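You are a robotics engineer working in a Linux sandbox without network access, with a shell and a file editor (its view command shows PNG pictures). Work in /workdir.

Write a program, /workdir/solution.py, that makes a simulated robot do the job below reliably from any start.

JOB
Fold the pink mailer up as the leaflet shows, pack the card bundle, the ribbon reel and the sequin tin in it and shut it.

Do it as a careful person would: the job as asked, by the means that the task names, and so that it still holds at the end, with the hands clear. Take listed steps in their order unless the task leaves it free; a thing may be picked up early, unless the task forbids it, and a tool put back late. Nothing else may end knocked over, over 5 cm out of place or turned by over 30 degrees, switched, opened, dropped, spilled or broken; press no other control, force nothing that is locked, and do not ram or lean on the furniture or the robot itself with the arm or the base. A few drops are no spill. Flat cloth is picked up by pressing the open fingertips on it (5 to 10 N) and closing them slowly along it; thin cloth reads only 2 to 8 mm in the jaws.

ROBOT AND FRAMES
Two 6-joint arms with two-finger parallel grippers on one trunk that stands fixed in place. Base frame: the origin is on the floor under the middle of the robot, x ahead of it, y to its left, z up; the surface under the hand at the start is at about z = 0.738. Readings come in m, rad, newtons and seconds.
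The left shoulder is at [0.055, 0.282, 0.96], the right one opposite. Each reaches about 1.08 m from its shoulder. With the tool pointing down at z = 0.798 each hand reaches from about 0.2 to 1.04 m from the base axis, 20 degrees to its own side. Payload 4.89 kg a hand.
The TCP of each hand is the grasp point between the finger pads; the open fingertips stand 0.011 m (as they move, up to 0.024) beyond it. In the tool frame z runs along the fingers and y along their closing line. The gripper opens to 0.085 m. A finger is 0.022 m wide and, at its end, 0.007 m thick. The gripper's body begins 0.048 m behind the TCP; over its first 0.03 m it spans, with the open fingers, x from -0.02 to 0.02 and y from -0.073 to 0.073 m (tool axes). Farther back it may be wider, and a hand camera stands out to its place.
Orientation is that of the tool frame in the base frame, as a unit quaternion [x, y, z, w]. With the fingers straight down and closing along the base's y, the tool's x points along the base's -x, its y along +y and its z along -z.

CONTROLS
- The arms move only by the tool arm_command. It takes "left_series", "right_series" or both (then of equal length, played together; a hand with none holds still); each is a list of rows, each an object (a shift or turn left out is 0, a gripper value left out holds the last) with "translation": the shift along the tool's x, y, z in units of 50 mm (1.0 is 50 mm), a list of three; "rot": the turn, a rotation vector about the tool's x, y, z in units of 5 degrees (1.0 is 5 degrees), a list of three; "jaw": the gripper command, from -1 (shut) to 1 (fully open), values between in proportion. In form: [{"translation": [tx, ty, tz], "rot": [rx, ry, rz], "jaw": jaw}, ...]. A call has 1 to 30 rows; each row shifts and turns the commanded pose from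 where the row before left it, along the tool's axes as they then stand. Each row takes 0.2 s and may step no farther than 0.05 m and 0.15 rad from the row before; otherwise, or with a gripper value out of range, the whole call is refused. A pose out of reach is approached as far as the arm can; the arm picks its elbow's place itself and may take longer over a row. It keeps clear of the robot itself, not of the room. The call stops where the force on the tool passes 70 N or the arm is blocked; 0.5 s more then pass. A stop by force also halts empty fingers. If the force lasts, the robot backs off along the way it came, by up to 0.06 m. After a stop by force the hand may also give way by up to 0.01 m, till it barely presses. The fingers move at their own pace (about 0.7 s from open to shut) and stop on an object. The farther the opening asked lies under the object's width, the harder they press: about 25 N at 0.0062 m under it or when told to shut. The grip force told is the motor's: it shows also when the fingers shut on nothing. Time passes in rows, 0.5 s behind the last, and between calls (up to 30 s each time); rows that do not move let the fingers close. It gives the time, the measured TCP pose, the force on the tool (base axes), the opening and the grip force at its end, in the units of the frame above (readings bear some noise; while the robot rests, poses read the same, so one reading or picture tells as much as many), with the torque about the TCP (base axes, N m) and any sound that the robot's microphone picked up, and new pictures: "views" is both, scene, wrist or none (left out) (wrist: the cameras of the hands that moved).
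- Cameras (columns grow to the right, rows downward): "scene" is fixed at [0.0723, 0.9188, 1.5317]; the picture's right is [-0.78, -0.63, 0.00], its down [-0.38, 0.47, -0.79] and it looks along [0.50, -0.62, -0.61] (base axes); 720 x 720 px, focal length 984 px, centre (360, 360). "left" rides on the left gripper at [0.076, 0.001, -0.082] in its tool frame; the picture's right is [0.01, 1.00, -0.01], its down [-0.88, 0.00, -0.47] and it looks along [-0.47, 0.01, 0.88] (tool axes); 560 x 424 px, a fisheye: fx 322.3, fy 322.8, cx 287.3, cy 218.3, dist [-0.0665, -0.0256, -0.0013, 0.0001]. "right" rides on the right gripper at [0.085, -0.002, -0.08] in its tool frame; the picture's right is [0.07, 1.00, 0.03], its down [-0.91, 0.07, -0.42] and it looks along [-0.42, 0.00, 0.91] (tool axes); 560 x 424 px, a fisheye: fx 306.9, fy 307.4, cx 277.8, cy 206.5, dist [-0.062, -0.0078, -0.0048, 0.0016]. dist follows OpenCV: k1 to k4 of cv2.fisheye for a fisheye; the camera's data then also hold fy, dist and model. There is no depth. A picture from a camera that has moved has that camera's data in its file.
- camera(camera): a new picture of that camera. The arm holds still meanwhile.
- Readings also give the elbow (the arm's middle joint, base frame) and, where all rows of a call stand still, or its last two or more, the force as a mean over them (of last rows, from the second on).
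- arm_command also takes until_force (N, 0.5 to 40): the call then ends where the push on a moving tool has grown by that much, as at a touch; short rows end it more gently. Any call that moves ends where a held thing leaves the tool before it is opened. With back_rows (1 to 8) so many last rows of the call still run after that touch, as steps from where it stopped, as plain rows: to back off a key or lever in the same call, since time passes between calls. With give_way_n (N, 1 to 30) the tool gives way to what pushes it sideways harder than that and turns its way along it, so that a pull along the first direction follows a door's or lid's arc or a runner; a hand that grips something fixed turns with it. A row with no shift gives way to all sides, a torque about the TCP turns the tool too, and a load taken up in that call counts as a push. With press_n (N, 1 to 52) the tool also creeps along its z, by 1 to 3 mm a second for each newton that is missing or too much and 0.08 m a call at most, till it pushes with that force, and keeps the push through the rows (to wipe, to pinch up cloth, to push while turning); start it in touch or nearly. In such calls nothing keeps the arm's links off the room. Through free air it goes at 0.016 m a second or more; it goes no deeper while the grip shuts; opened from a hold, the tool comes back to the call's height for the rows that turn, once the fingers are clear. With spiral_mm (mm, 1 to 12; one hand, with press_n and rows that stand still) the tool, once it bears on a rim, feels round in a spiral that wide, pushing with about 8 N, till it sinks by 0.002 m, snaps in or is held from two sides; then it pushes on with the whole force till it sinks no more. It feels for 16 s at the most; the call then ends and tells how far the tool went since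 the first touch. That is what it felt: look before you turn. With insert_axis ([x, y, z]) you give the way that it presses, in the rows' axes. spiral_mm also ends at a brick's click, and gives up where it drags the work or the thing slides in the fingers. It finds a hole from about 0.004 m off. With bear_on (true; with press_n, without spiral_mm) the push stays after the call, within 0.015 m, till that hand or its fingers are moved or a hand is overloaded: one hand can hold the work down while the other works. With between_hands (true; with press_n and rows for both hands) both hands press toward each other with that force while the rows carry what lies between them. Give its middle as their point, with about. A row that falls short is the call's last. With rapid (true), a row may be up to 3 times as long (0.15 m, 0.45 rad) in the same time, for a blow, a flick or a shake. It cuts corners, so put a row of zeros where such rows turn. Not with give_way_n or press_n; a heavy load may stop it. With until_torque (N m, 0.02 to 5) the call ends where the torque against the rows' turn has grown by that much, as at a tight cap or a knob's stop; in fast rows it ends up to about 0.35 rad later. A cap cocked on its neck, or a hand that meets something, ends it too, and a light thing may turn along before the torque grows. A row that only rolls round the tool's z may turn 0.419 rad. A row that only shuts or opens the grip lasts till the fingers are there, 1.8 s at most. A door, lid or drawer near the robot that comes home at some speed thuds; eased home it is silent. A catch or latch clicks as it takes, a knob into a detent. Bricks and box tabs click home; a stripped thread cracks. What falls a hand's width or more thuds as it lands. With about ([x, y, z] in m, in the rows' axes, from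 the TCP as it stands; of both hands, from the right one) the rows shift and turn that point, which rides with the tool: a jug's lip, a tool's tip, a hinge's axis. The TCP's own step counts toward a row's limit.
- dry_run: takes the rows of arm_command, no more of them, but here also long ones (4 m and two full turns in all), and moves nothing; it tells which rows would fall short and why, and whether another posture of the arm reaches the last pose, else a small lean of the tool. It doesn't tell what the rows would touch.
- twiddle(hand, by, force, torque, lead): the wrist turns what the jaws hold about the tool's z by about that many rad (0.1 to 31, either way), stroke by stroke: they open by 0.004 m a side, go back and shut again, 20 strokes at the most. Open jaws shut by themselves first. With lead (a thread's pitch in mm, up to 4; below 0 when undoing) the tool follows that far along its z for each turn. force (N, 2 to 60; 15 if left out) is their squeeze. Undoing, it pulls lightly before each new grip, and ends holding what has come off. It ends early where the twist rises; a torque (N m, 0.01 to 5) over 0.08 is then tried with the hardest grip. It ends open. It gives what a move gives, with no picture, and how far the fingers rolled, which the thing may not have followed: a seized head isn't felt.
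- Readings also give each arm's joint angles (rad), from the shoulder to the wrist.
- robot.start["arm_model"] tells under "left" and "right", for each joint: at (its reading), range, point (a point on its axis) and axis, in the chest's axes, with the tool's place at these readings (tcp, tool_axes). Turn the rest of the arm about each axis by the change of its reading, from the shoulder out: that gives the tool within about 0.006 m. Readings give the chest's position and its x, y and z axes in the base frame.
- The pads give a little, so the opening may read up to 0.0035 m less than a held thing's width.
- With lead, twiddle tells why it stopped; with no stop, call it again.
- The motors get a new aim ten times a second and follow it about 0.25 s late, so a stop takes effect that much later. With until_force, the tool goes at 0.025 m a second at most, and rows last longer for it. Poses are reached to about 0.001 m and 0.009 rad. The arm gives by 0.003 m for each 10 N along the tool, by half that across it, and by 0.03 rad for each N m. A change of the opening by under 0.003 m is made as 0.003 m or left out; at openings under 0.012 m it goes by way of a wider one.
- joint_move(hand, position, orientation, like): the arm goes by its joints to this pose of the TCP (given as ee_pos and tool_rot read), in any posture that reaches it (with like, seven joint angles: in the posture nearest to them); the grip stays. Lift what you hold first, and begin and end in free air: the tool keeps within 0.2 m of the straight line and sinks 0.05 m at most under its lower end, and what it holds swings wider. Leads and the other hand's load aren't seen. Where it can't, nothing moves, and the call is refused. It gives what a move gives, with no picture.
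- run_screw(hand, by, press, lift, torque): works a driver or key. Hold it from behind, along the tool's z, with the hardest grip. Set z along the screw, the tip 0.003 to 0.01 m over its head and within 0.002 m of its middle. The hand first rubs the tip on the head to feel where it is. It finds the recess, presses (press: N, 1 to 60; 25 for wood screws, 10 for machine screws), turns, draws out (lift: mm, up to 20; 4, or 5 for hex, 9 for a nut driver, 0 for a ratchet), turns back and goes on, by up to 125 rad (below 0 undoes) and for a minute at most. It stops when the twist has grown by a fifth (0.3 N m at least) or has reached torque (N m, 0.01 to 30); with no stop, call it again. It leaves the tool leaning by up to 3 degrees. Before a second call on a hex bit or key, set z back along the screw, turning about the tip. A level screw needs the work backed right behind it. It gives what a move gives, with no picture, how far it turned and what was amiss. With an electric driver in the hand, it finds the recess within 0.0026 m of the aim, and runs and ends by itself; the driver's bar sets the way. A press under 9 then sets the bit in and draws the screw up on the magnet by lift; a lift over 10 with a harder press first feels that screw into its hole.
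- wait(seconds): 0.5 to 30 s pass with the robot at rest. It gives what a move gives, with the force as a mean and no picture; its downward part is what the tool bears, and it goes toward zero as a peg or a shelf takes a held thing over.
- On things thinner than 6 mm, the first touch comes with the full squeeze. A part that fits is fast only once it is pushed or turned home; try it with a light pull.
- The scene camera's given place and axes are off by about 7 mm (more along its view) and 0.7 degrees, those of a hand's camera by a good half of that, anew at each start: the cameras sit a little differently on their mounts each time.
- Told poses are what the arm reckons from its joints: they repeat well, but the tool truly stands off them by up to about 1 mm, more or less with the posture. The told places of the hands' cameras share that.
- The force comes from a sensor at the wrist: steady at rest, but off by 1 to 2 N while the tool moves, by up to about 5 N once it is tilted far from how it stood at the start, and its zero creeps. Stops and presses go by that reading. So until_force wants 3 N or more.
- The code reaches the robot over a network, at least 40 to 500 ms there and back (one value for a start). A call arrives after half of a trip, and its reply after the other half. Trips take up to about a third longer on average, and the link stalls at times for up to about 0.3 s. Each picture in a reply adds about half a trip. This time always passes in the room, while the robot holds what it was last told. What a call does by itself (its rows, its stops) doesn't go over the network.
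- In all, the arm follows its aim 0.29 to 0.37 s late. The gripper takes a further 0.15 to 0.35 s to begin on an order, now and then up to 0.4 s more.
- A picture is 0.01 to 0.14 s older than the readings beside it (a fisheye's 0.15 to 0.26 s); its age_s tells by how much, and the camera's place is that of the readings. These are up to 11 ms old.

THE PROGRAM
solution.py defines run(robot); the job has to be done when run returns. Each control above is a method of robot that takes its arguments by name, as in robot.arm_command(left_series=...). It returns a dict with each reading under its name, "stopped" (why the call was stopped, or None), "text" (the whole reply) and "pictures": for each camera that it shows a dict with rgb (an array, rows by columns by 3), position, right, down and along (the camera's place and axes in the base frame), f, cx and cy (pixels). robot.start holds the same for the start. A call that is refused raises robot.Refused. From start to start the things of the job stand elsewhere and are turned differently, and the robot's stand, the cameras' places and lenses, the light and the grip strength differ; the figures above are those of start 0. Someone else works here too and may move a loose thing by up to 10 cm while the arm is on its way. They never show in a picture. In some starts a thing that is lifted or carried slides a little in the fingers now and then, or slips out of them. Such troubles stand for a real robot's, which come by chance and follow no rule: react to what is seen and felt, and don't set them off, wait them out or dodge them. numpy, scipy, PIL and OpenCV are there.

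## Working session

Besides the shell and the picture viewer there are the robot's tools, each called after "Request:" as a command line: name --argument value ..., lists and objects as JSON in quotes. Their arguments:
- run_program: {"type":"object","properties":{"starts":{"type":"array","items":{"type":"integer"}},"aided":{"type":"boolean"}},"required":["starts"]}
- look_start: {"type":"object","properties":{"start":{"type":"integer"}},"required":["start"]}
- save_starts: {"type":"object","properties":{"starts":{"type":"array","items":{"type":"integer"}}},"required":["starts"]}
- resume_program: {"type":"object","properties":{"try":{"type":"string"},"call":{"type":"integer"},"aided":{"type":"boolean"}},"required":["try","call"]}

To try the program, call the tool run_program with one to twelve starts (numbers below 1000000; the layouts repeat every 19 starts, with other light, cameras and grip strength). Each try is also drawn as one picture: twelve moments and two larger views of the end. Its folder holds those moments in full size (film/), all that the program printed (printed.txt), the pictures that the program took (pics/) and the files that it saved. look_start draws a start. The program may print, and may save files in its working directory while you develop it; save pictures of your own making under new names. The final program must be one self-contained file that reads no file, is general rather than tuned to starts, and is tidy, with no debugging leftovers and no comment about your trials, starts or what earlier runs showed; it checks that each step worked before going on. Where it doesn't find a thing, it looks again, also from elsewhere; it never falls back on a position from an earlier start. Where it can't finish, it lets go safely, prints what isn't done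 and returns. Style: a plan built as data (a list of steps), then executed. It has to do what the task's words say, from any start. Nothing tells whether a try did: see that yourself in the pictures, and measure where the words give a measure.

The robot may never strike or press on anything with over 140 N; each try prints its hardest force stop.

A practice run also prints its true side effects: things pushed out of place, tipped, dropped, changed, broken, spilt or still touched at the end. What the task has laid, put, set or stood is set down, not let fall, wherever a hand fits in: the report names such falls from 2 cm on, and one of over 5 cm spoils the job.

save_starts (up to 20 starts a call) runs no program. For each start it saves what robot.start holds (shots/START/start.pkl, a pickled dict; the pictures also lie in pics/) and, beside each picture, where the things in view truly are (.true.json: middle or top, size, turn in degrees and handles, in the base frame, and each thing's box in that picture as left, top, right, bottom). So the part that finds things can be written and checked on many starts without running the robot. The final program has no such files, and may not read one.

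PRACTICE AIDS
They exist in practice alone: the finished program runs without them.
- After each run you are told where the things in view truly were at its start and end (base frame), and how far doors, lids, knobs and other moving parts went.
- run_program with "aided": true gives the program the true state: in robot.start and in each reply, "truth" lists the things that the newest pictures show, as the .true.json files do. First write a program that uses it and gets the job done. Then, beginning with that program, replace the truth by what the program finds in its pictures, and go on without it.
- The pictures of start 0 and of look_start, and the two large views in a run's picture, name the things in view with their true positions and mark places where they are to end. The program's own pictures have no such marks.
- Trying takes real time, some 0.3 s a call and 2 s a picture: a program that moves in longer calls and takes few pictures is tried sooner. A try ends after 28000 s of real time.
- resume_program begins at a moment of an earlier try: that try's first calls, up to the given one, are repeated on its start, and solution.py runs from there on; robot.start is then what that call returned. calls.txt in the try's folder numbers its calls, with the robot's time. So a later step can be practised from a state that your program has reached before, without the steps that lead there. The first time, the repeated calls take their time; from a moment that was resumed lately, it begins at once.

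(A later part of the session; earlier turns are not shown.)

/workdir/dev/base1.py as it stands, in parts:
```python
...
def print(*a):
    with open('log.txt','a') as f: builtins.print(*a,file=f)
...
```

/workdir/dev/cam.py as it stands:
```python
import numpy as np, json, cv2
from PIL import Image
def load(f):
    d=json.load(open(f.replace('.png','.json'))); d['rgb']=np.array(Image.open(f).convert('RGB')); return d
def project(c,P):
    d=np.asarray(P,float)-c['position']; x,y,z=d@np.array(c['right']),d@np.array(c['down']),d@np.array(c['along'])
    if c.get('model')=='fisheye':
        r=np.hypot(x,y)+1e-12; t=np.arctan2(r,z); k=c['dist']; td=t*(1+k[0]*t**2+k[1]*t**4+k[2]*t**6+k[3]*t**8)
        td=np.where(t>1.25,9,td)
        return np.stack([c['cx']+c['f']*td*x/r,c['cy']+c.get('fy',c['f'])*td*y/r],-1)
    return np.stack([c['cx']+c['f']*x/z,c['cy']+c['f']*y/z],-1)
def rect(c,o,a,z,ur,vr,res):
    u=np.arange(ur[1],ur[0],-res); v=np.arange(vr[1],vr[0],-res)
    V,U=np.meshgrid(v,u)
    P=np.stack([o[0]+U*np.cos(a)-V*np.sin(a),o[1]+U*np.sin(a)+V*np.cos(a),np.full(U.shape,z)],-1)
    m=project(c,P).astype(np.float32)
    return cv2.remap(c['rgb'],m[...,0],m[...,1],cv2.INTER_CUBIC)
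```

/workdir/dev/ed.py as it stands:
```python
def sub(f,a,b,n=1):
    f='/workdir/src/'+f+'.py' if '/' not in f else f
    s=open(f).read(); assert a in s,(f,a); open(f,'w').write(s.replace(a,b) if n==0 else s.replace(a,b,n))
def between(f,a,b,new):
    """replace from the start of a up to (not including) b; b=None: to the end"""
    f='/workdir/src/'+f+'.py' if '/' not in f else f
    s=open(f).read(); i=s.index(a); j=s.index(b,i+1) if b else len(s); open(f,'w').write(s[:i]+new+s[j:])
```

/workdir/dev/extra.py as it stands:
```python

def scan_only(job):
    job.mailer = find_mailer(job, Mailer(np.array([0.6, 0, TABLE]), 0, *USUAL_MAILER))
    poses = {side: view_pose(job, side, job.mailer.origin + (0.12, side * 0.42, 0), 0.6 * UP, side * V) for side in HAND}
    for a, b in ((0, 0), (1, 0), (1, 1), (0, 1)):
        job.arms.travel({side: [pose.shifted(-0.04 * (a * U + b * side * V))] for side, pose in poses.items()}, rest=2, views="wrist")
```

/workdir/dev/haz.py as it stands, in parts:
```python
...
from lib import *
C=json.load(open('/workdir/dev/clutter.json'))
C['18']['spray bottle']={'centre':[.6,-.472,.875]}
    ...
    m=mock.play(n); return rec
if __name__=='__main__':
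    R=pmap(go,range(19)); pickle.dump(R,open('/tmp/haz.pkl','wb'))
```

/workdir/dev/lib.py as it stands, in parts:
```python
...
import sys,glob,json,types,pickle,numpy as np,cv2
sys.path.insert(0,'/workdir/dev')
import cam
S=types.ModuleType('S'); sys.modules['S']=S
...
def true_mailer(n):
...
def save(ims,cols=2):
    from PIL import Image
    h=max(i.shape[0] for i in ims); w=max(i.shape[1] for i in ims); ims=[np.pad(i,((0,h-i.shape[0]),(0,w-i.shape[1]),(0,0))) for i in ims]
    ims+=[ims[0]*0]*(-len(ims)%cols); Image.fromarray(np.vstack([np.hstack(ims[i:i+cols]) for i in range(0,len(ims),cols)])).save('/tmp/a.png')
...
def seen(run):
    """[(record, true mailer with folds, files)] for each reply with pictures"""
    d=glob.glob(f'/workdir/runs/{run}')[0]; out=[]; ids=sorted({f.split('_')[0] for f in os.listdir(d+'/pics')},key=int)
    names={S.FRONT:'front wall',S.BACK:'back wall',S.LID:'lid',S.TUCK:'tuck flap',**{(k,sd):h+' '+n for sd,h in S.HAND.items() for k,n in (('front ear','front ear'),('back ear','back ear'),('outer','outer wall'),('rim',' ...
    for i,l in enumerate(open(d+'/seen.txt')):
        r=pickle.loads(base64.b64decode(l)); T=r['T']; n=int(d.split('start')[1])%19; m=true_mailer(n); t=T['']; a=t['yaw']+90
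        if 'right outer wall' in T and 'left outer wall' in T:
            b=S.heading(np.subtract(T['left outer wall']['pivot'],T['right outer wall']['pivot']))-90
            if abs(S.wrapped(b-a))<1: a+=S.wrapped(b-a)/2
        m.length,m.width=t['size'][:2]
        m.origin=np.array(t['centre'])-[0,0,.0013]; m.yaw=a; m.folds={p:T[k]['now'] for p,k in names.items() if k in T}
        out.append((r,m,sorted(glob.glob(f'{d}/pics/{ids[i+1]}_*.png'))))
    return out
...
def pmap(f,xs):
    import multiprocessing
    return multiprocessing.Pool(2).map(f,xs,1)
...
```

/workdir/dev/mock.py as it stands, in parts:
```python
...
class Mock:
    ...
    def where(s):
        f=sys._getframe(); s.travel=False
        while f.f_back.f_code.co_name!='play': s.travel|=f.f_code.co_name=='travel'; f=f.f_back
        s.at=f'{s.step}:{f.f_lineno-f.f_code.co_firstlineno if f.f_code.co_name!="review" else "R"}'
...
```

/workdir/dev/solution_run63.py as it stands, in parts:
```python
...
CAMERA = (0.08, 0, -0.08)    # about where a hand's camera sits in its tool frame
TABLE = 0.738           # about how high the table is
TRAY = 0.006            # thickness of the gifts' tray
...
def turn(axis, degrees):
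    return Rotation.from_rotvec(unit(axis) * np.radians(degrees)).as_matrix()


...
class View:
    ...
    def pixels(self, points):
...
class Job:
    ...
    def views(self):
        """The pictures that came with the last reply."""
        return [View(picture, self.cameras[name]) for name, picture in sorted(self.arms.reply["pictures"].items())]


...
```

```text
truly, at the end (base frame, m): pink mailer middle [0.516, 0.183, 0.75], turned -123.0 degrees; card bundle middle [0.715, -0.134, 0.764], turned -173.0 degrees; pink mailer inside top [0.52, 0.181, 0.752], turned -123.0 degrees; ribbon reel middle [0.633, -0.157, 0.763], turned -31.0 degrees; sequin tin middle [0.554, -0.205, 0.762], turned 148.0 degrees; pink mailer left front ear middle [0.509, 0.339, 0.75], turned to -0.0 degrees (shut 90.0, open 0.0); pink mailer right back ear middle [0.524, 0.027, 0.75], turned to 0.0 degrees (shut 90.0, open 0.0); pink mailer right wall top middle [0.419, 0.035, 0.75], turned to -0.0 degrees (shut 90.0, open 0.0); pink mailer right outer wall middle [0.44, 0.067, 0.75], turned to -0.0 degrees (shut 90.0, open 0.0); pink mailer right inner wall middle [0.398, 0.003, 0.75], turned to 0.0 degrees (shut 90.0, open 0.0); pink mailer right lid wing middle [0.606, -0.017, 0.75], turned to 0.0 degrees (shut 90.0, open 0.0); pink mailer left outer wall middle [0.592, 0.299, 0.75], turned to -0.0 degrees (shut 90.0, open 0.0); pink mailer left wall top middle [0.614, 0.331, 0.75], turned to 0.0 degrees (shut 90.0, open 0.0); pink mailer left inner wall middle [0.634, 0.363, 0.75], turned to 0.0 degrees (shut 90.0, open 0.0); pink mailer front wall middle [0.439, 0.234, 0.75], turned to 0.0 degrees (shut 90.0, open 0.0); pink mailer back wall middle [0.594, 0.132, 0.75], turned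 to -0.0 degrees (shut 90.0, open 0.0)
truly, parts that move: pink mailer left outer wall turns from 90 (shut) to 0 (open) degrees: -0 at the start, -0 to -0 on the way, -0 at the end; pink mailer left wall top turns from 90 (shut) to 0 (open) degrees: 0 at the start, 0 to 0 on the way, 0 at the end; pink mailer left front ear turns from 90 (shut) to 0 (open) degrees: -0 at the start, -0 to -0 on the way, -0 at the end; pink mailer left back ear turns from 90 (shut) to 0 (open) degrees: 0 at the start, 0 to 0 on the way, 0 at the end; pink mailer left inner wall turns from 90 (shut) to 0 (open) degrees: 0 at the start, 0 to 0 on the way, 0 at the end; pink mailer front wall turns from 90 (shut) to 0 (open) degrees: 0 at the start, 0 to 0 on the way, 0 at the end; pink mailer back wall turns from 90 (shut) to 0 (open) degrees: -0 at the start, -0 to -0 on the way, -0 at the end; pink mailer left lid wing turns from 90 (shut) to 0 (open) degrees: 0 at the start, 0 to 0 on the way, 0 at the end
Could not x: the mailer does not look as it should

start 11: the program ran to its end; ended at 30 s after 7 calls; force stops 0; side effects: none; picture: runs/065_start11/film.png
truly, at the start (base frame, m): pink mailer middle [0.531, 0.099, 0.748], turned -157.0 degrees; card bundle middle [0.615, -0.301, 0.761], turned 137.0 degrees; pink mailer inside top [0.533, 0.095, 0.75], turned -157.0 degrees; ribbon reel middle [0.518, -0.309, 0.762], turned 140.0 degrees; sequin tin middle [0.455, -0.292, 0.761], turned -78.0 degrees; gift board middle [0.539, -0.309, 0.75], turned -85.0 degrees; pink mailer front wall middle [0.493, 0.192, 0.748], turned to 0.0 degrees (shut 90.0, open 0.0); pink mailer back wall middle [0.57, 0.006, 0.748], turned to -0.0 degrees (shut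 90.0, open 0.0); pink mailer left outer wall middle [0.661, 0.153, 0.748], turned to 0.0 degrees (shut 90.0, open 0.0); pink mailer left front ear middle [0.613, 0.241, 0.748], turned to -0.0 degrees (shut 90.0, open 0.0); pink mailer left back ear middle [0.689, 0.058, 0.748], turned to 0.0 degrees (shut 90.0, open 0.0); pink mailer left wall top middle [0.697, 0.168, 0.748], turned to 0.0 degrees (shut 90.0, open 0.0); pink mailer right outer wall middle [0.402, 0.045, 0.748], turned to -0.0 degrees (shut 90.0, open 0.0); pink mailer right front ear middle [0.373, 0.14, 0.748], turned to -0.0 degrees (shut 90.0, open 0.0); pink mailer tuck flap middle [0.644, -0.172, 0.748], turned to -0.0 degrees (shut 90.0, open 0.0); pink mailer right back ear middle [0.449, -0.042, 0.748], turned to 0.0 degrees (shut 90.0, open 0.0)
truly, at the end (base frame, m): pink mailer middle [0.531, 0.099, 0.748], turned -157.0 degrees; card bundle middle [0.615, -0.301, 0.761], turned 137.0 degrees; pink mailer inside top [0.533, 0.095, 0.75], turned -157.0 degrees; ribbon reel middle [0.518, -0.309, 0.762], turned 140.0 degrees; sequin tin middle [0.455, -0.292, 0.761], turned -78.0 degrees; pink mailer right lid wing middle [0.497, -0.131, 0.748], turned to 0.0 degrees (shut 90.0, open 0.0); pink mailer right back ear middle [0.449, -0.042, 0.748], turned to 0.0 degrees (shut 90.0, open 0.0); pink mailer front wall middle [0.493, 0.192, 0.748], turned to 0.0 degrees (shut 90.0, open 0.0); pink mailer lid middle [0.608, -0.085, 0.748], turned to 0.0 degrees (shut 90.0, open 0.0); pink mailer back wall middle [0.57, 0.006, 0.748], turned to -0.0 degrees (shut 90.0, open 0.0); pink mailer left front ear middle [0.613, 0.241, 0.748], turned to -0.0 degrees (shut 90.0, open 0.0); pink mailer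 right outer wall middle [0.402, 0.045, 0.748], turned to -0.0 degrees (shut 90.0, open 0.0); pink mailer tuck flap middle [0.644, -0.172, 0.748], turned to -0.0 degrees (shut 90.0, open 0.0); pink mailer right wall top middle [0.366, 0.03, 0.748], turned to -0.0 degrees (shut 90.0, open 0.0); pink mailer right front ear middle [0.373, 0.14, 0.748], turned to -0.0 degrees (shut 90.0, open 0.0); pink mailer right inner wall middle [0.33, 0.015, 0.748], turned to -0.0 degrees (shut 90.0, open 0.0)
truly, parts that move: pink mailer front wall turns from 90 (shut) to 0 (open) degrees: 0 at the start, 0 to 0 on the way, 0 at the end; pink mailer back wall turns from 90 (shut) to 0 (open) degrees: -0 at the start, -0 to -0 on the way, -0 at the end; pink mailer left outer wall turns from 90 (shut) to 0 (open) degrees: 0 at the start, 0 to 0 on the way, 0 at the end; pink mailer left front ear turns from 90 (shut) to 0 (open) degrees: -0 at the start, -0 to -0 on the way, -0 at the end; pink mailer left back ear turns from 90 (shut) to 0 (open) degrees: 0 at the start, 0 to 0 on the way, 0 at the end; pink mailer left wall top turns from 90 (shut) to 0 (open) degrees: 0 at the start, 0 to 0 on the way, 0 at the end; pink mailer right outer wall turns from 90 (shut) to 0 (open) degrees: -0 at the start, -0 to -0 on the way, -0 at the end; pink mailer right front ear turns from 90 (shut) to 0 (open) degrees: -0 at the start, -0 to -0 on the way, -0 at the end
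Could not x: the mailer does not look as it should

start 14: the program ran to its end; ended at 30 s after 7 calls; force stops 0; side effects: none; picture: runs/065_start14/film.png
truly, at the start (base frame, m): pink mailer middle [0.395, 0.271, 0.75], turned -69.0 degrees; card bundle middle [0.564, -0.06, 0.763], turned -156.0 degrees; pink mailer inside top [0.399, 0.273, 0.751], turned -69.0 degrees; ribbon reel middle [0.655, -0.066, 0.763], turned 161.0 degrees; sequin tin middle [0.733, -0.036, 0.763], turned 161.0 degrees; pink mailer left lid wing middle [0.535, 0.441, 0.75], turned to 0.0 degrees (shut 90.0, open 0.0); pink mailer lid middle [0.574, 0.34, 0.75], turned to -0.0 degrees (shut 90.0, open 0.0); pink mailer left back ear middle [0.442, 0.416, 0.75], turned to 0.0 degrees (shut 90.0, open 0.0); pink mailer tuck flap middle [0.659, 0.373, 0.75], turned to -0.0 degrees (shut 90.0, open 0.0); pink mailer back wall middle [0.486, 0.306, 0.75], turned to -0.0 degrees (shut 90.0, open 0.0); pink mailer right lid wing middle [0.613, 0.239, 0.75], turned to 0.0 degrees (shut 90.0, open 0.0); pink mailer left outer wall middle [0.349, 0.391, 0.75], turned to 0.0 degrees (shut 90.0, open 0.0); pink mailer left wall top middle [0.336, 0.426, 0.75], turned to 0.0 degrees (shut 90.0, open 0.0); gift board middle [0.64, -0.045, 0.751], turned 107.0 degrees; pink mailer left inner wall middle [0.323, 0.46, 0.75], turned to 0.0 degrees (shut 90.0, open 0.0); pink mailer right back ear middle [0.527, 0.195, 0.75], turned to 0.0 degrees (shut 90.0, open 0.0)
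truly, at the end (base frame, m): pink mailer middle [0.395, 0.271, 0.75], turned -69.0 degrees; card bundle middle [0.564, -0.06, 0.763], turned -156.0 degrees; pink mailer inside top [0.399, 0.273, 0.751], turned -69.0 degrees; ribbon reel middle [0.655, -0.066, 0.763], turned 161.0 degrees; sequin tin middle [0.733, -0.036, 0.763], turned 161.0 degrees; pink mailer right wall top middle [0.455, 0.117, 0.75], turned to 0.0 degrees (shut 90.0, open 0.0); pink mailer right inner wall middle [0.468, 0.083, 0.75], turned to 0.0 degrees (shut 90.0, open 0.0); pink mailer left inner wall middle [0.323, 0.46, 0.75], turned to 0.0 degrees (shut 90.0, open 0.0); pink mailer left wall top middle [0.336, 0.426, 0.75], turned to 0.0 degrees (shut 90.0, open 0.0); pink mailer right outer wall middle [0.441, 0.152, 0.75], turned to 0.0 degrees (shut 90.0, open 0.0); pink mailer left outer wall middle [0.349, 0.391, 0.75], turned to 0.0 degrees (shut 90.0, open 0.0); pink mailer right front ear middle [0.349, 0.126, 0.75], turned to 0.0 degrees (shut 90.0, open 0.0); pink mailer left front ear middle [0.264, 0.348, 0.75], turned to -0.0 degrees (shut 90.0, open 0.0); pink mailer right back ear middle [0.527, 0.195, 0.75], turned to 0.0 degrees (shut 90.0, open 0.0); pink mailer left back ear middle [0.442, 0.416, 0.75], turned to 0.0 degrees (shut 90.0, open 0.0); pink mailer front wall middle [0.305, 0.237, 0.75], turned to 0.0 degrees (shut 90.0, open 0.0)
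truly, parts that move: pink mailer left lid wing turns from 90 (shut) to 0 (open) degrees: 0 at the start, 0 to 0 on the way, 0 at the end; pink mailer lid turns from 90 (shut) to 0 (open) degrees: -0 at the start, -0 to -0 on the way, -0 at the end; pink mailer left back ear turns from 90 (shut) to 0 (open) degrees: 0 at the start, 0 to 0 on the way, 0 at the end; pink mailer tuck flap turns from 90 (shut) to 0 (open) degrees: -0 at the start, -0 to -0 on the way, -0 at the end; pink mailer back wall turns from 90 (shut) to 0 (open) degrees: -0 at the start, -0 to -0 on the way, -0 at the end; pink mailer right lid wing turns from 90 (shut) to 0 (open) degrees: 0 at the start, 0 to 0 on the way, 0 at the end; pink mailer left outer wall turns from 90 (shut) to 0 (open) degrees: 0 at the start, 0 to 0 on the way, 0 at the end; pink mailer left wall top turns from 90 (shut) to 0 (open) degrees: 0 at the start, 0 to 0 on the way, 0 at the end
Could not x: the mailer does not look as it should

start 53: the program ran to its end; ended at 14 s after 5 calls; force stops 0; side effects: none; picture: runs/065_start53/film.png
truly, at the start (base frame, m): pink mailer middle [0.504, 0.094, 0.739], turned -90.0 degrees; card bundle middle [0.706, -0.159, 0.752], turned -104.0 degrees; pink mailer inside top [0.509, 0.094, 0.74], turned -90.0 degrees; ribbon reel middle [0.586, -0.271, 0.752], turned -3.0 degrees; sequin tin middle [0.614, -0.202, 0.752], turned 159.0 degrees; mug middle [0.589, -0.513, 0.785], turned 166.0 degrees; spray bottle middle [0.855, -0.37, 0.872], turned 133.0 degrees; gift board middle [0.644, -0.21, 0.74], turned -43.0 degrees; pink mailer back wall middle [0.601, 0.093, 0.739], turned to -0.0 degrees (shut 90.0, open 0.0); pink mailer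 left outer wall middle [0.505, 0.23, 0.739], turned to 0.0 degrees (shut 90.0, open 0.0); pink mailer left back ear middle [0.6, 0.219, 0.739], turned to 0.0 degrees (shut 90.0, open 0.0); pink mailer left wall top middle [0.506, 0.268, 0.739], turned to 0.0 degrees (shut 90.0, open 0.0); pink mailer front wall middle [0.408, 0.095, 0.739], turned to 0.0 degrees (shut 90.0, open 0.0); pink mailer left front ear middle [0.41, 0.221, 0.739], turned to -0.0 degrees (shut 90.0, open 0.0); pink mailer right inner wall middle [0.503, -0.117, 0.739], turned to 0.0 degrees (shut 90.0, open 0.0); pink mailer left inner wall middle [0.506, 0.306, 0.739], turned to 0.0 degrees (shut 90.0, open 0.0)
truly, at the end (base frame, m): pink mailer middle [0.504, 0.094, 0.739], turned -90.0 degrees; card bundle middle [0.706, -0.159, 0.752], turned -104.0 degrees; pink mailer inside top [0.509, 0.094, 0.74], turned -90.0 degrees; ribbon reel middle [0.586, -0.271, 0.752], turned -3.0 degrees; sequin tin middle [0.614, -0.202, 0.752], turned 159.0 degrees; pink mailer right wall top middle [0.503, -0.08, 0.739], turned to 0.0 degrees (shut 90.0, open 0.0); pink mailer left wall top middle [0.506, 0.268, 0.739], turned to 0.0 degrees (shut 90.0, open 0.0); pink mailer right inner wall middle [0.503, -0.117, 0.739], turned to 0.0 degrees (shut 90.0, open 0.0); pink mailer left inner wall middle [0.506, 0.306, 0.739], turned to 0.0 degrees (shut 90.0, open 0.0); pink mailer left outer wall middle [0.505, 0.23, 0.739], turned to 0.0 degrees (shut 90.0, open 0.0); pink mailer right outer wall middle [0.503, -0.042, 0.739], turned to 0.0 degrees (shut 90.0, open 0.0); pink mailer left front ear middle [0.41, 0.221, 0.739], turned to -0.0 degrees (shut 90.0, open 0.0); pink mailer right front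 ear middle [0.408, -0.031, 0.739], turned to -0.0 degrees (shut 90.0, open 0.0); pink mailer right back ear middle [0.599, -0.032, 0.739], turned to 0.0 degrees (shut 90.0, open 0.0); pink mailer left back ear middle [0.6, 0.219, 0.739], turned to 0.0 degrees (shut 90.0, open 0.0); pink mailer front wall middle [0.408, 0.095, 0.739], turned to 0.0 degrees (shut 90.0, open 0.0)
truly, parts that move: pink mailer back wall turns from 90 (shut) to 0 (open) degrees: -0 at the start, -0 to -0 on the way, -0 at the end; pink mailer left outer wall turns from 90 (shut) to 0 (open) degrees: 0 at the start, 0 to 0 on the way, 0 at the end; pink mailer left back ear turns from 90 (shut) to 0 (open) degrees: 0 at the start, 0 to 0 on the way, 0 at the end; pink mailer left wall top turns from 90 (shut) to 0 (open) degrees: 0 at the start, 0 to 0 on the way, 0 at the end; pink mailer front wall turns from 90 (shut) to 0 (open) degrees: 0 at the start, 0 to 0 on the way, 0 at the end; pink mailer left front ear turns from 90 (shut) to 0 (open) degrees: -0 at the start, -0 to -0 on the way, -0 at the end; pink mailer right inner wall turns from 90 (shut) to 0 (open) degrees: 0 at the start, 0 to 0 on the way, 0 at the end; pink mailer left inner wall turns from 90 (shut) to 0 (open) degrees: 0 at the start, 0 to 0 on the way, 0 at the end

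start 4: the program ran to its end; ended at 25 s after 7 calls; force stops 0; side effects: none; picture: runs/065_start4/film.png
truly, at the start (base frame, m): pink mailer middle [0.427, 0.22, 0.737], turned -91.0 degrees; card bundle middle [0.549, -0.02, 0.749], turned -155.0 degrees; pink mailer inside top [0.431, 0.22, 0.739], turned -91.0 degrees; ribbon reel middle [0.465, -0.154, 0.75], turned 173.0 degrees; sequin tin middle [0.479, -0.085, 0.75], turned 118.0 degrees; succulent middle [0.661, -0.274, 0.79], turned -88.0 degrees; pink mailer left lid wing middle [0.609, 0.322, 0.737], turned to 0.0 degrees (shut 90.0, open 0.0); pink mailer left back ear middle [0.518, 0.334, 0.737], turned to 0.0 degrees (shut 90.0, open 0.0); pink mailer lid middle [0.608, 0.219, 0.737], turned to -0.0 degrees (shut 90.0, open 0.0); pink mailer back wall middle [0.518, 0.22, 0.737], turned to -0.0 degrees (shut 90.0, open 0.0); pink mailer tuck flap middle [0.695, 0.218, 0.737], turned to -0.0 degrees (shut 90.0, open 0.0); leaflet middle [0.872, 0.336, 0.868], turned -78.0 degrees; gift board middle [0.506, -0.085, 0.738], turned -34.0 degrees; pink mailer left outer wall middle [0.428, 0.343, 0.737], turned to -0.0 degrees (shut 90.0, open 0.0); pink mailer left wall top middle [0.428, 0.378, 0.737], turned to 0.0 degrees (shut 90.0, open 0.0); pink mailer left inner wall middle [0.428, 0.413, 0.737], turned to 0.0 degrees (shut 90.0, open 0.0)
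truly, at the end (base frame, m): pink mailer middle [0.427, 0.22, 0.737], turned -91.0 degrees; card bundle middle [0.549, -0.02, 0.749], turned -155.0 degrees; pink mailer inside top [0.431, 0.22, 0.739], turned -91.0 degrees; ribbon reel middle [0.465, -0.154, 0.75], turned 173.0 degrees; sequin tin middle [0.479, -0.085, 0.75], turned 118.0 degrees; pink mailer left inner wall middle [0.428, 0.413, 0.737], turned to 0.0 degrees (shut 90.0, open 0.0); pink mailer right inner wall middle [0.425, 0.028, 0.737], turned to 0.0 degrees (shut 90.0, open 0.0); pink mailer right wall top middle [0.425, 0.063, 0.737], turned to 0.0 degrees (shut 90.0, open 0.0); pink mailer left wall top middle [0.428, 0.378, 0.737], turned to 0.0 degrees (shut 90.0, open 0.0); pink mailer right outer wall middle [0.425, 0.097, 0.737], turned to -0.0 degrees (shut 90.0, open 0.0); pink mailer left outer wall middle [0.428, 0.343, 0.737], turned to -0.0 degrees (shut 90.0, open 0.0); pink mailer right front ear middle [0.335, 0.107, 0.737], turned to -0.0 degrees (shut 90.0, open 0.0); pink mailer left front ear middle [0.337, 0.336, 0.737], turned to -0.0 degrees (shut 90.0, open 0.0); pink mailer right back ear middle [0.516, 0.105, 0.737], turned to 0.0 degrees (shut 90.0, open 0.0); pink mailer left back ear middle [0.518, 0.334, 0.737], turned to 0.0 degrees (shut 90.0, open 0.0); gift board middle [0.506, -0.085, 0.738], turned -34.0 degrees
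truly, parts that move: pink mailer left lid wing turns from 90 (shut) to 0 (open) degrees: 0 at the start, 0 to 0 on the way, 0 at the end; pink mailer left back ear turns from 90 (shut) to 0 (open) degrees: 0 at the start, 0 to 0 on the way, 0 at the end; pink mailer lid turns from 90 (shut) to 0 (open) degrees: -0 at the start, -0 to -0 on the way, -0 at the end; pink mailer back wall turns from 90 (shut) to 0 (open) degrees: -0 at the start, -0 to -0 on the way, -0 at the end; pink mailer tuck flap turns from 90 (shut) to 0 (open) degrees: -0 at the start, -0 to -0 on the way, -0 at the end; pink mailer left outer wall turns from 90 (shut) to 0 (open) degrees: -0 at the start, -0 to -0 on the way, -0 at the end; pink mailer left wall top turns from 90 (shut) to 0 (open) degrees: 0 at the start, 0 to 0 on the way, 0 at the end; pink mailer left inner wall turns from 90 (shut) to 0 (open) degrees: 0 at the start, 0 to 0 on the way, 0 at the end
Could not x: the mailer does not look as it should
```

```bash
cd /workdir && rm dev/extra.py && cp dev/solution_run63.py solution.py
cat > src/c_visiontall.py <<'E'


def tall_points(views, table):
    """Points on whatever stands high over the table, by the parallax between views that are a little apart."""
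    eye, axes = views[0].placing
    rays = np.dstack(np.mgrid[-1.1:1.1:0.006, -0.75:0.6:0.006, 1:2]) @ axes.T
    depths, misfits = 1 / np.arange(0.02, 5, 0.06), []
    colours = [np.dstack([view.green, view.red, view.blue]).astype(np.float32) for view in views]
    details = [cv2.GaussianBlur(each, (0, 0), 1) - cv2.GaussianBlur(each, (0, 0), 4) for each in colours]
    for depth in depths:
        seen = [cv2.remap(detail, view.pixels(eye + depth * rays).astype(np.float32), None, cv2.INTER_LINEAR)
                for view, detail in zip(views, details)]
        misfits.append(cv2.blur(np.var(seen, axis=0).sum(axis=2), (7, 7)))
    best, misfits = np.argmin(misfits, axis=0), np.array(misfits)
    rivals = np.where(abs(np.arange(len(depths))[:, None, None] - best) > 5, misfits, np.inf)
    points = (eye + depths[best, None] * rays)[misfits.min(axis=0) < 0.3 * rivals.min(axis=0)]
    cells, counts = np.unique(np.round(points[abs(points[:, 2] - table - 0.24) < 0.17] / 0.015), axis=0, return_counts=True)
    return cells[counts >= 8] * 0.015
E
cat > dev/st.py <<'E'
import sys,time; sys.path.insert(0,'/workdir/dev')
from lib import *
C=json.load(open('/workdir/dev/clutter.json'))
def go(a):
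    run,h=a; n=int(run.split('start')[1]); z=true_mailer(n%19).origin[2]
    fs=sorted(glob.glob(run+f'/pics/*_{h}.png'))[1:5]; vs,_=views(fs); t=time.time(); P=S.tall_points(vs,z); t=time.time()-t
    im=vs[0].picture['rgb'].copy()
    for p in P:
        q=(p[2]-z)/.3; cv2.circle(im,tuple(vs[0].pixels(p).astype(int).tolist()),3,(0,0,255) if q<.5 else (0,200,0) if q<.75 else (255,0,0) if q<1 else (255,255,0),-1)
    cv2.putText(im,f'{n} {len(P)} {t:.0f}s',(5,25),0,.8,(255,255,0),2)
    return cv2.resize(im,None,fx=.66,fy=.66,interpolation=cv2.INTER_AREA),P
if __name__=='__main__':
    runs=sorted(glob.glob('/workdir/runs/'+sys.argv[1])); R=pmap(go,[(r,sys.argv[2]) for r in runs]); save([r[0] for r in R],4)
    pickle.dump({int(r.split('start')[1]):x[1] for r,x in zip(runs,R)},open(f'/tmp/st_{sys.argv[2]}.pkl','wb'))
E
python3 dev/st.py '065_*' right
```

```text
(no output)
```

View /tmp/a.png

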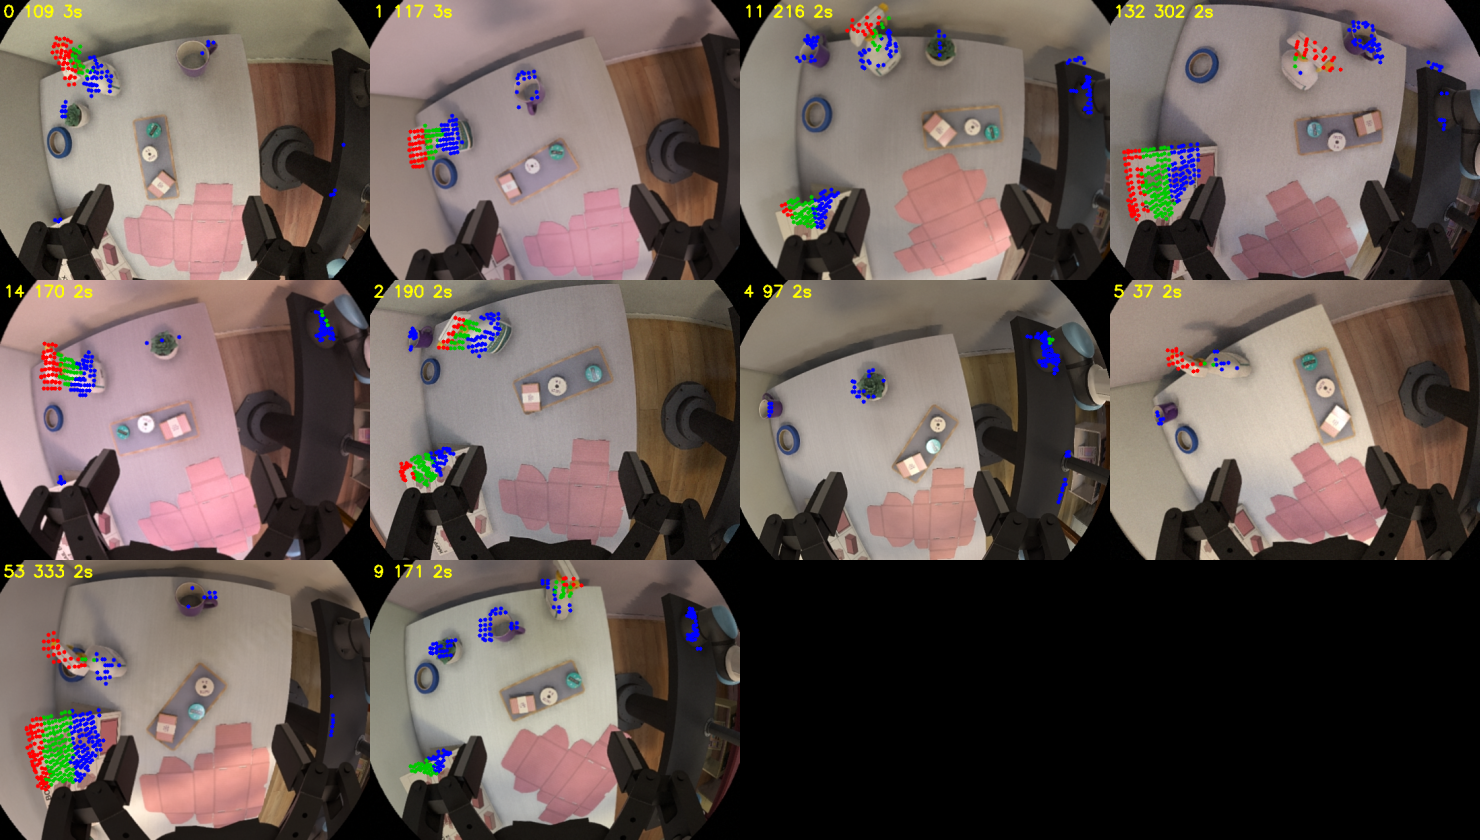

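```bash
cd /workdir && python3 - <<'E'
import sys; sys.path.insert(0,'dev')
from ed import *
between('c_visiontall','    points = (eye',None,'''    points = (eye + depths[best, None] * rays)[misfits.min(axis=0) < 0.3 * rivals.min(axis=0)]
    points = points[(points[:, 0] > TRUNK) & (points[:, 2] > table + 0.07) & (points[:, 2] < table + 0.4)]
    cells, counts = np.unique(np.round(points / 0.015), axis=0, return_counts=True)
    return cells[counts >= 8] * 0.015
''')
sub('c_visiontall','-0.75:0.6','-0.85:0.6')
sub('a_core','TABLE = 0.738 ','TRUNK = 0.25            # the robot\'s trunk and shoulders end within this distance ahead\nTABLE = 0.738 ')
E
python3 dev/st.py '065_*' right; python3 dev/st.py '065_*' left; python3 -c "
import cv2; im=cv2.imread('/tmp/a.png'); cv2.imwrite('/tmp/a.png',cv2.resize(im,None,fx=.8,fy=.8,interpolation=cv2.INTER_AREA))"
cat > /tmp/f.py <<'E'
import sys; sys.path.insert(0,'/workdir/dev')
from lib import *
C=json.load(open('/workdir/dev/clutter.json')); C['18']['spray bottle']={'centre':[.6,-.472,.875],'yaw':-44}
for n,P in pickle.load(open('/tmp/st_right.pkl','rb')).items():
    t=C[str(n%19)].get('spray bottle')
    if t:
        Q=(P-t['centre'])@S.turn(S.UP,t['yaw'])+[0,0,.135]; Q=Q[(np.hypot(*Q[:,:2].T)<.12)&(Q[:,2]>.2)]
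        print(n,len(Q),np.round(Q.min(0)*1000),np.round(Q.max(0)*1000))
E
python3 /tmp/f.py; grep -n "class Gift" -A22 src/b_mailer.py
```

```text
0 50 [-59. -27. 208.] [ 55.  14. 283.]
1 45 [-62. -12. 214.] [ 44.  42. 274.]
11 22 [-54. -20. 213.] [ 31.  22. 273.]
132 27 [-69. -16. 205.] [ 16.  15. 280.]
14 54 [-56. -53. 212.] [ 53.  17. 272.]
2 23 [-60. -13. 214.] [ 15.   7. 259.]
5 22 [-59. -26. 213.] [ 28.  15. 273.]
53 26 [-67. -30. 208.] [ 39.  12. 283.]
9 19 [-53. -18. 212.] [  4.  19. 272.]
159:class Gift:
160-    """A thing to pack: a flat block or a flat disc."""
161-    name: str
162-    top: np.ndarray         # the middle of its upper face
163-    length: float
164-    width: float
165-    yaw: Optional[float]    # of its length; None for a disc
166-
167-    def distances(self, points):
168-        """How far these points of the base frame are from it."""
169-        offsets = (points - self.top) @ turn(UP, self.yaw or 0)
170-        if self.yaw is None:
171-            beyond = [np.hypot(offsets[:, 0], offsets[:, 1]) - self.width / 2]
172-        else:
173-            beyond = [abs(offsets[:, 0]) - self.length / 2, abs(offsets[:, 1]) - self.width / 2]
174-        return np.linalg.norm(np.maximum([*beyond, offsets[:, 2]], 0), axis=0)
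175-
176-
177-GIFTS = BUNDLE, REEL, TIN = "card bundle", "ribbon reel", "sequin tin"
178-GIFT_HEIGHT = 0.017
```

View /tmp/a.png

```text
The path /tmp/a.png does not exist. Please provide a valid path.
```

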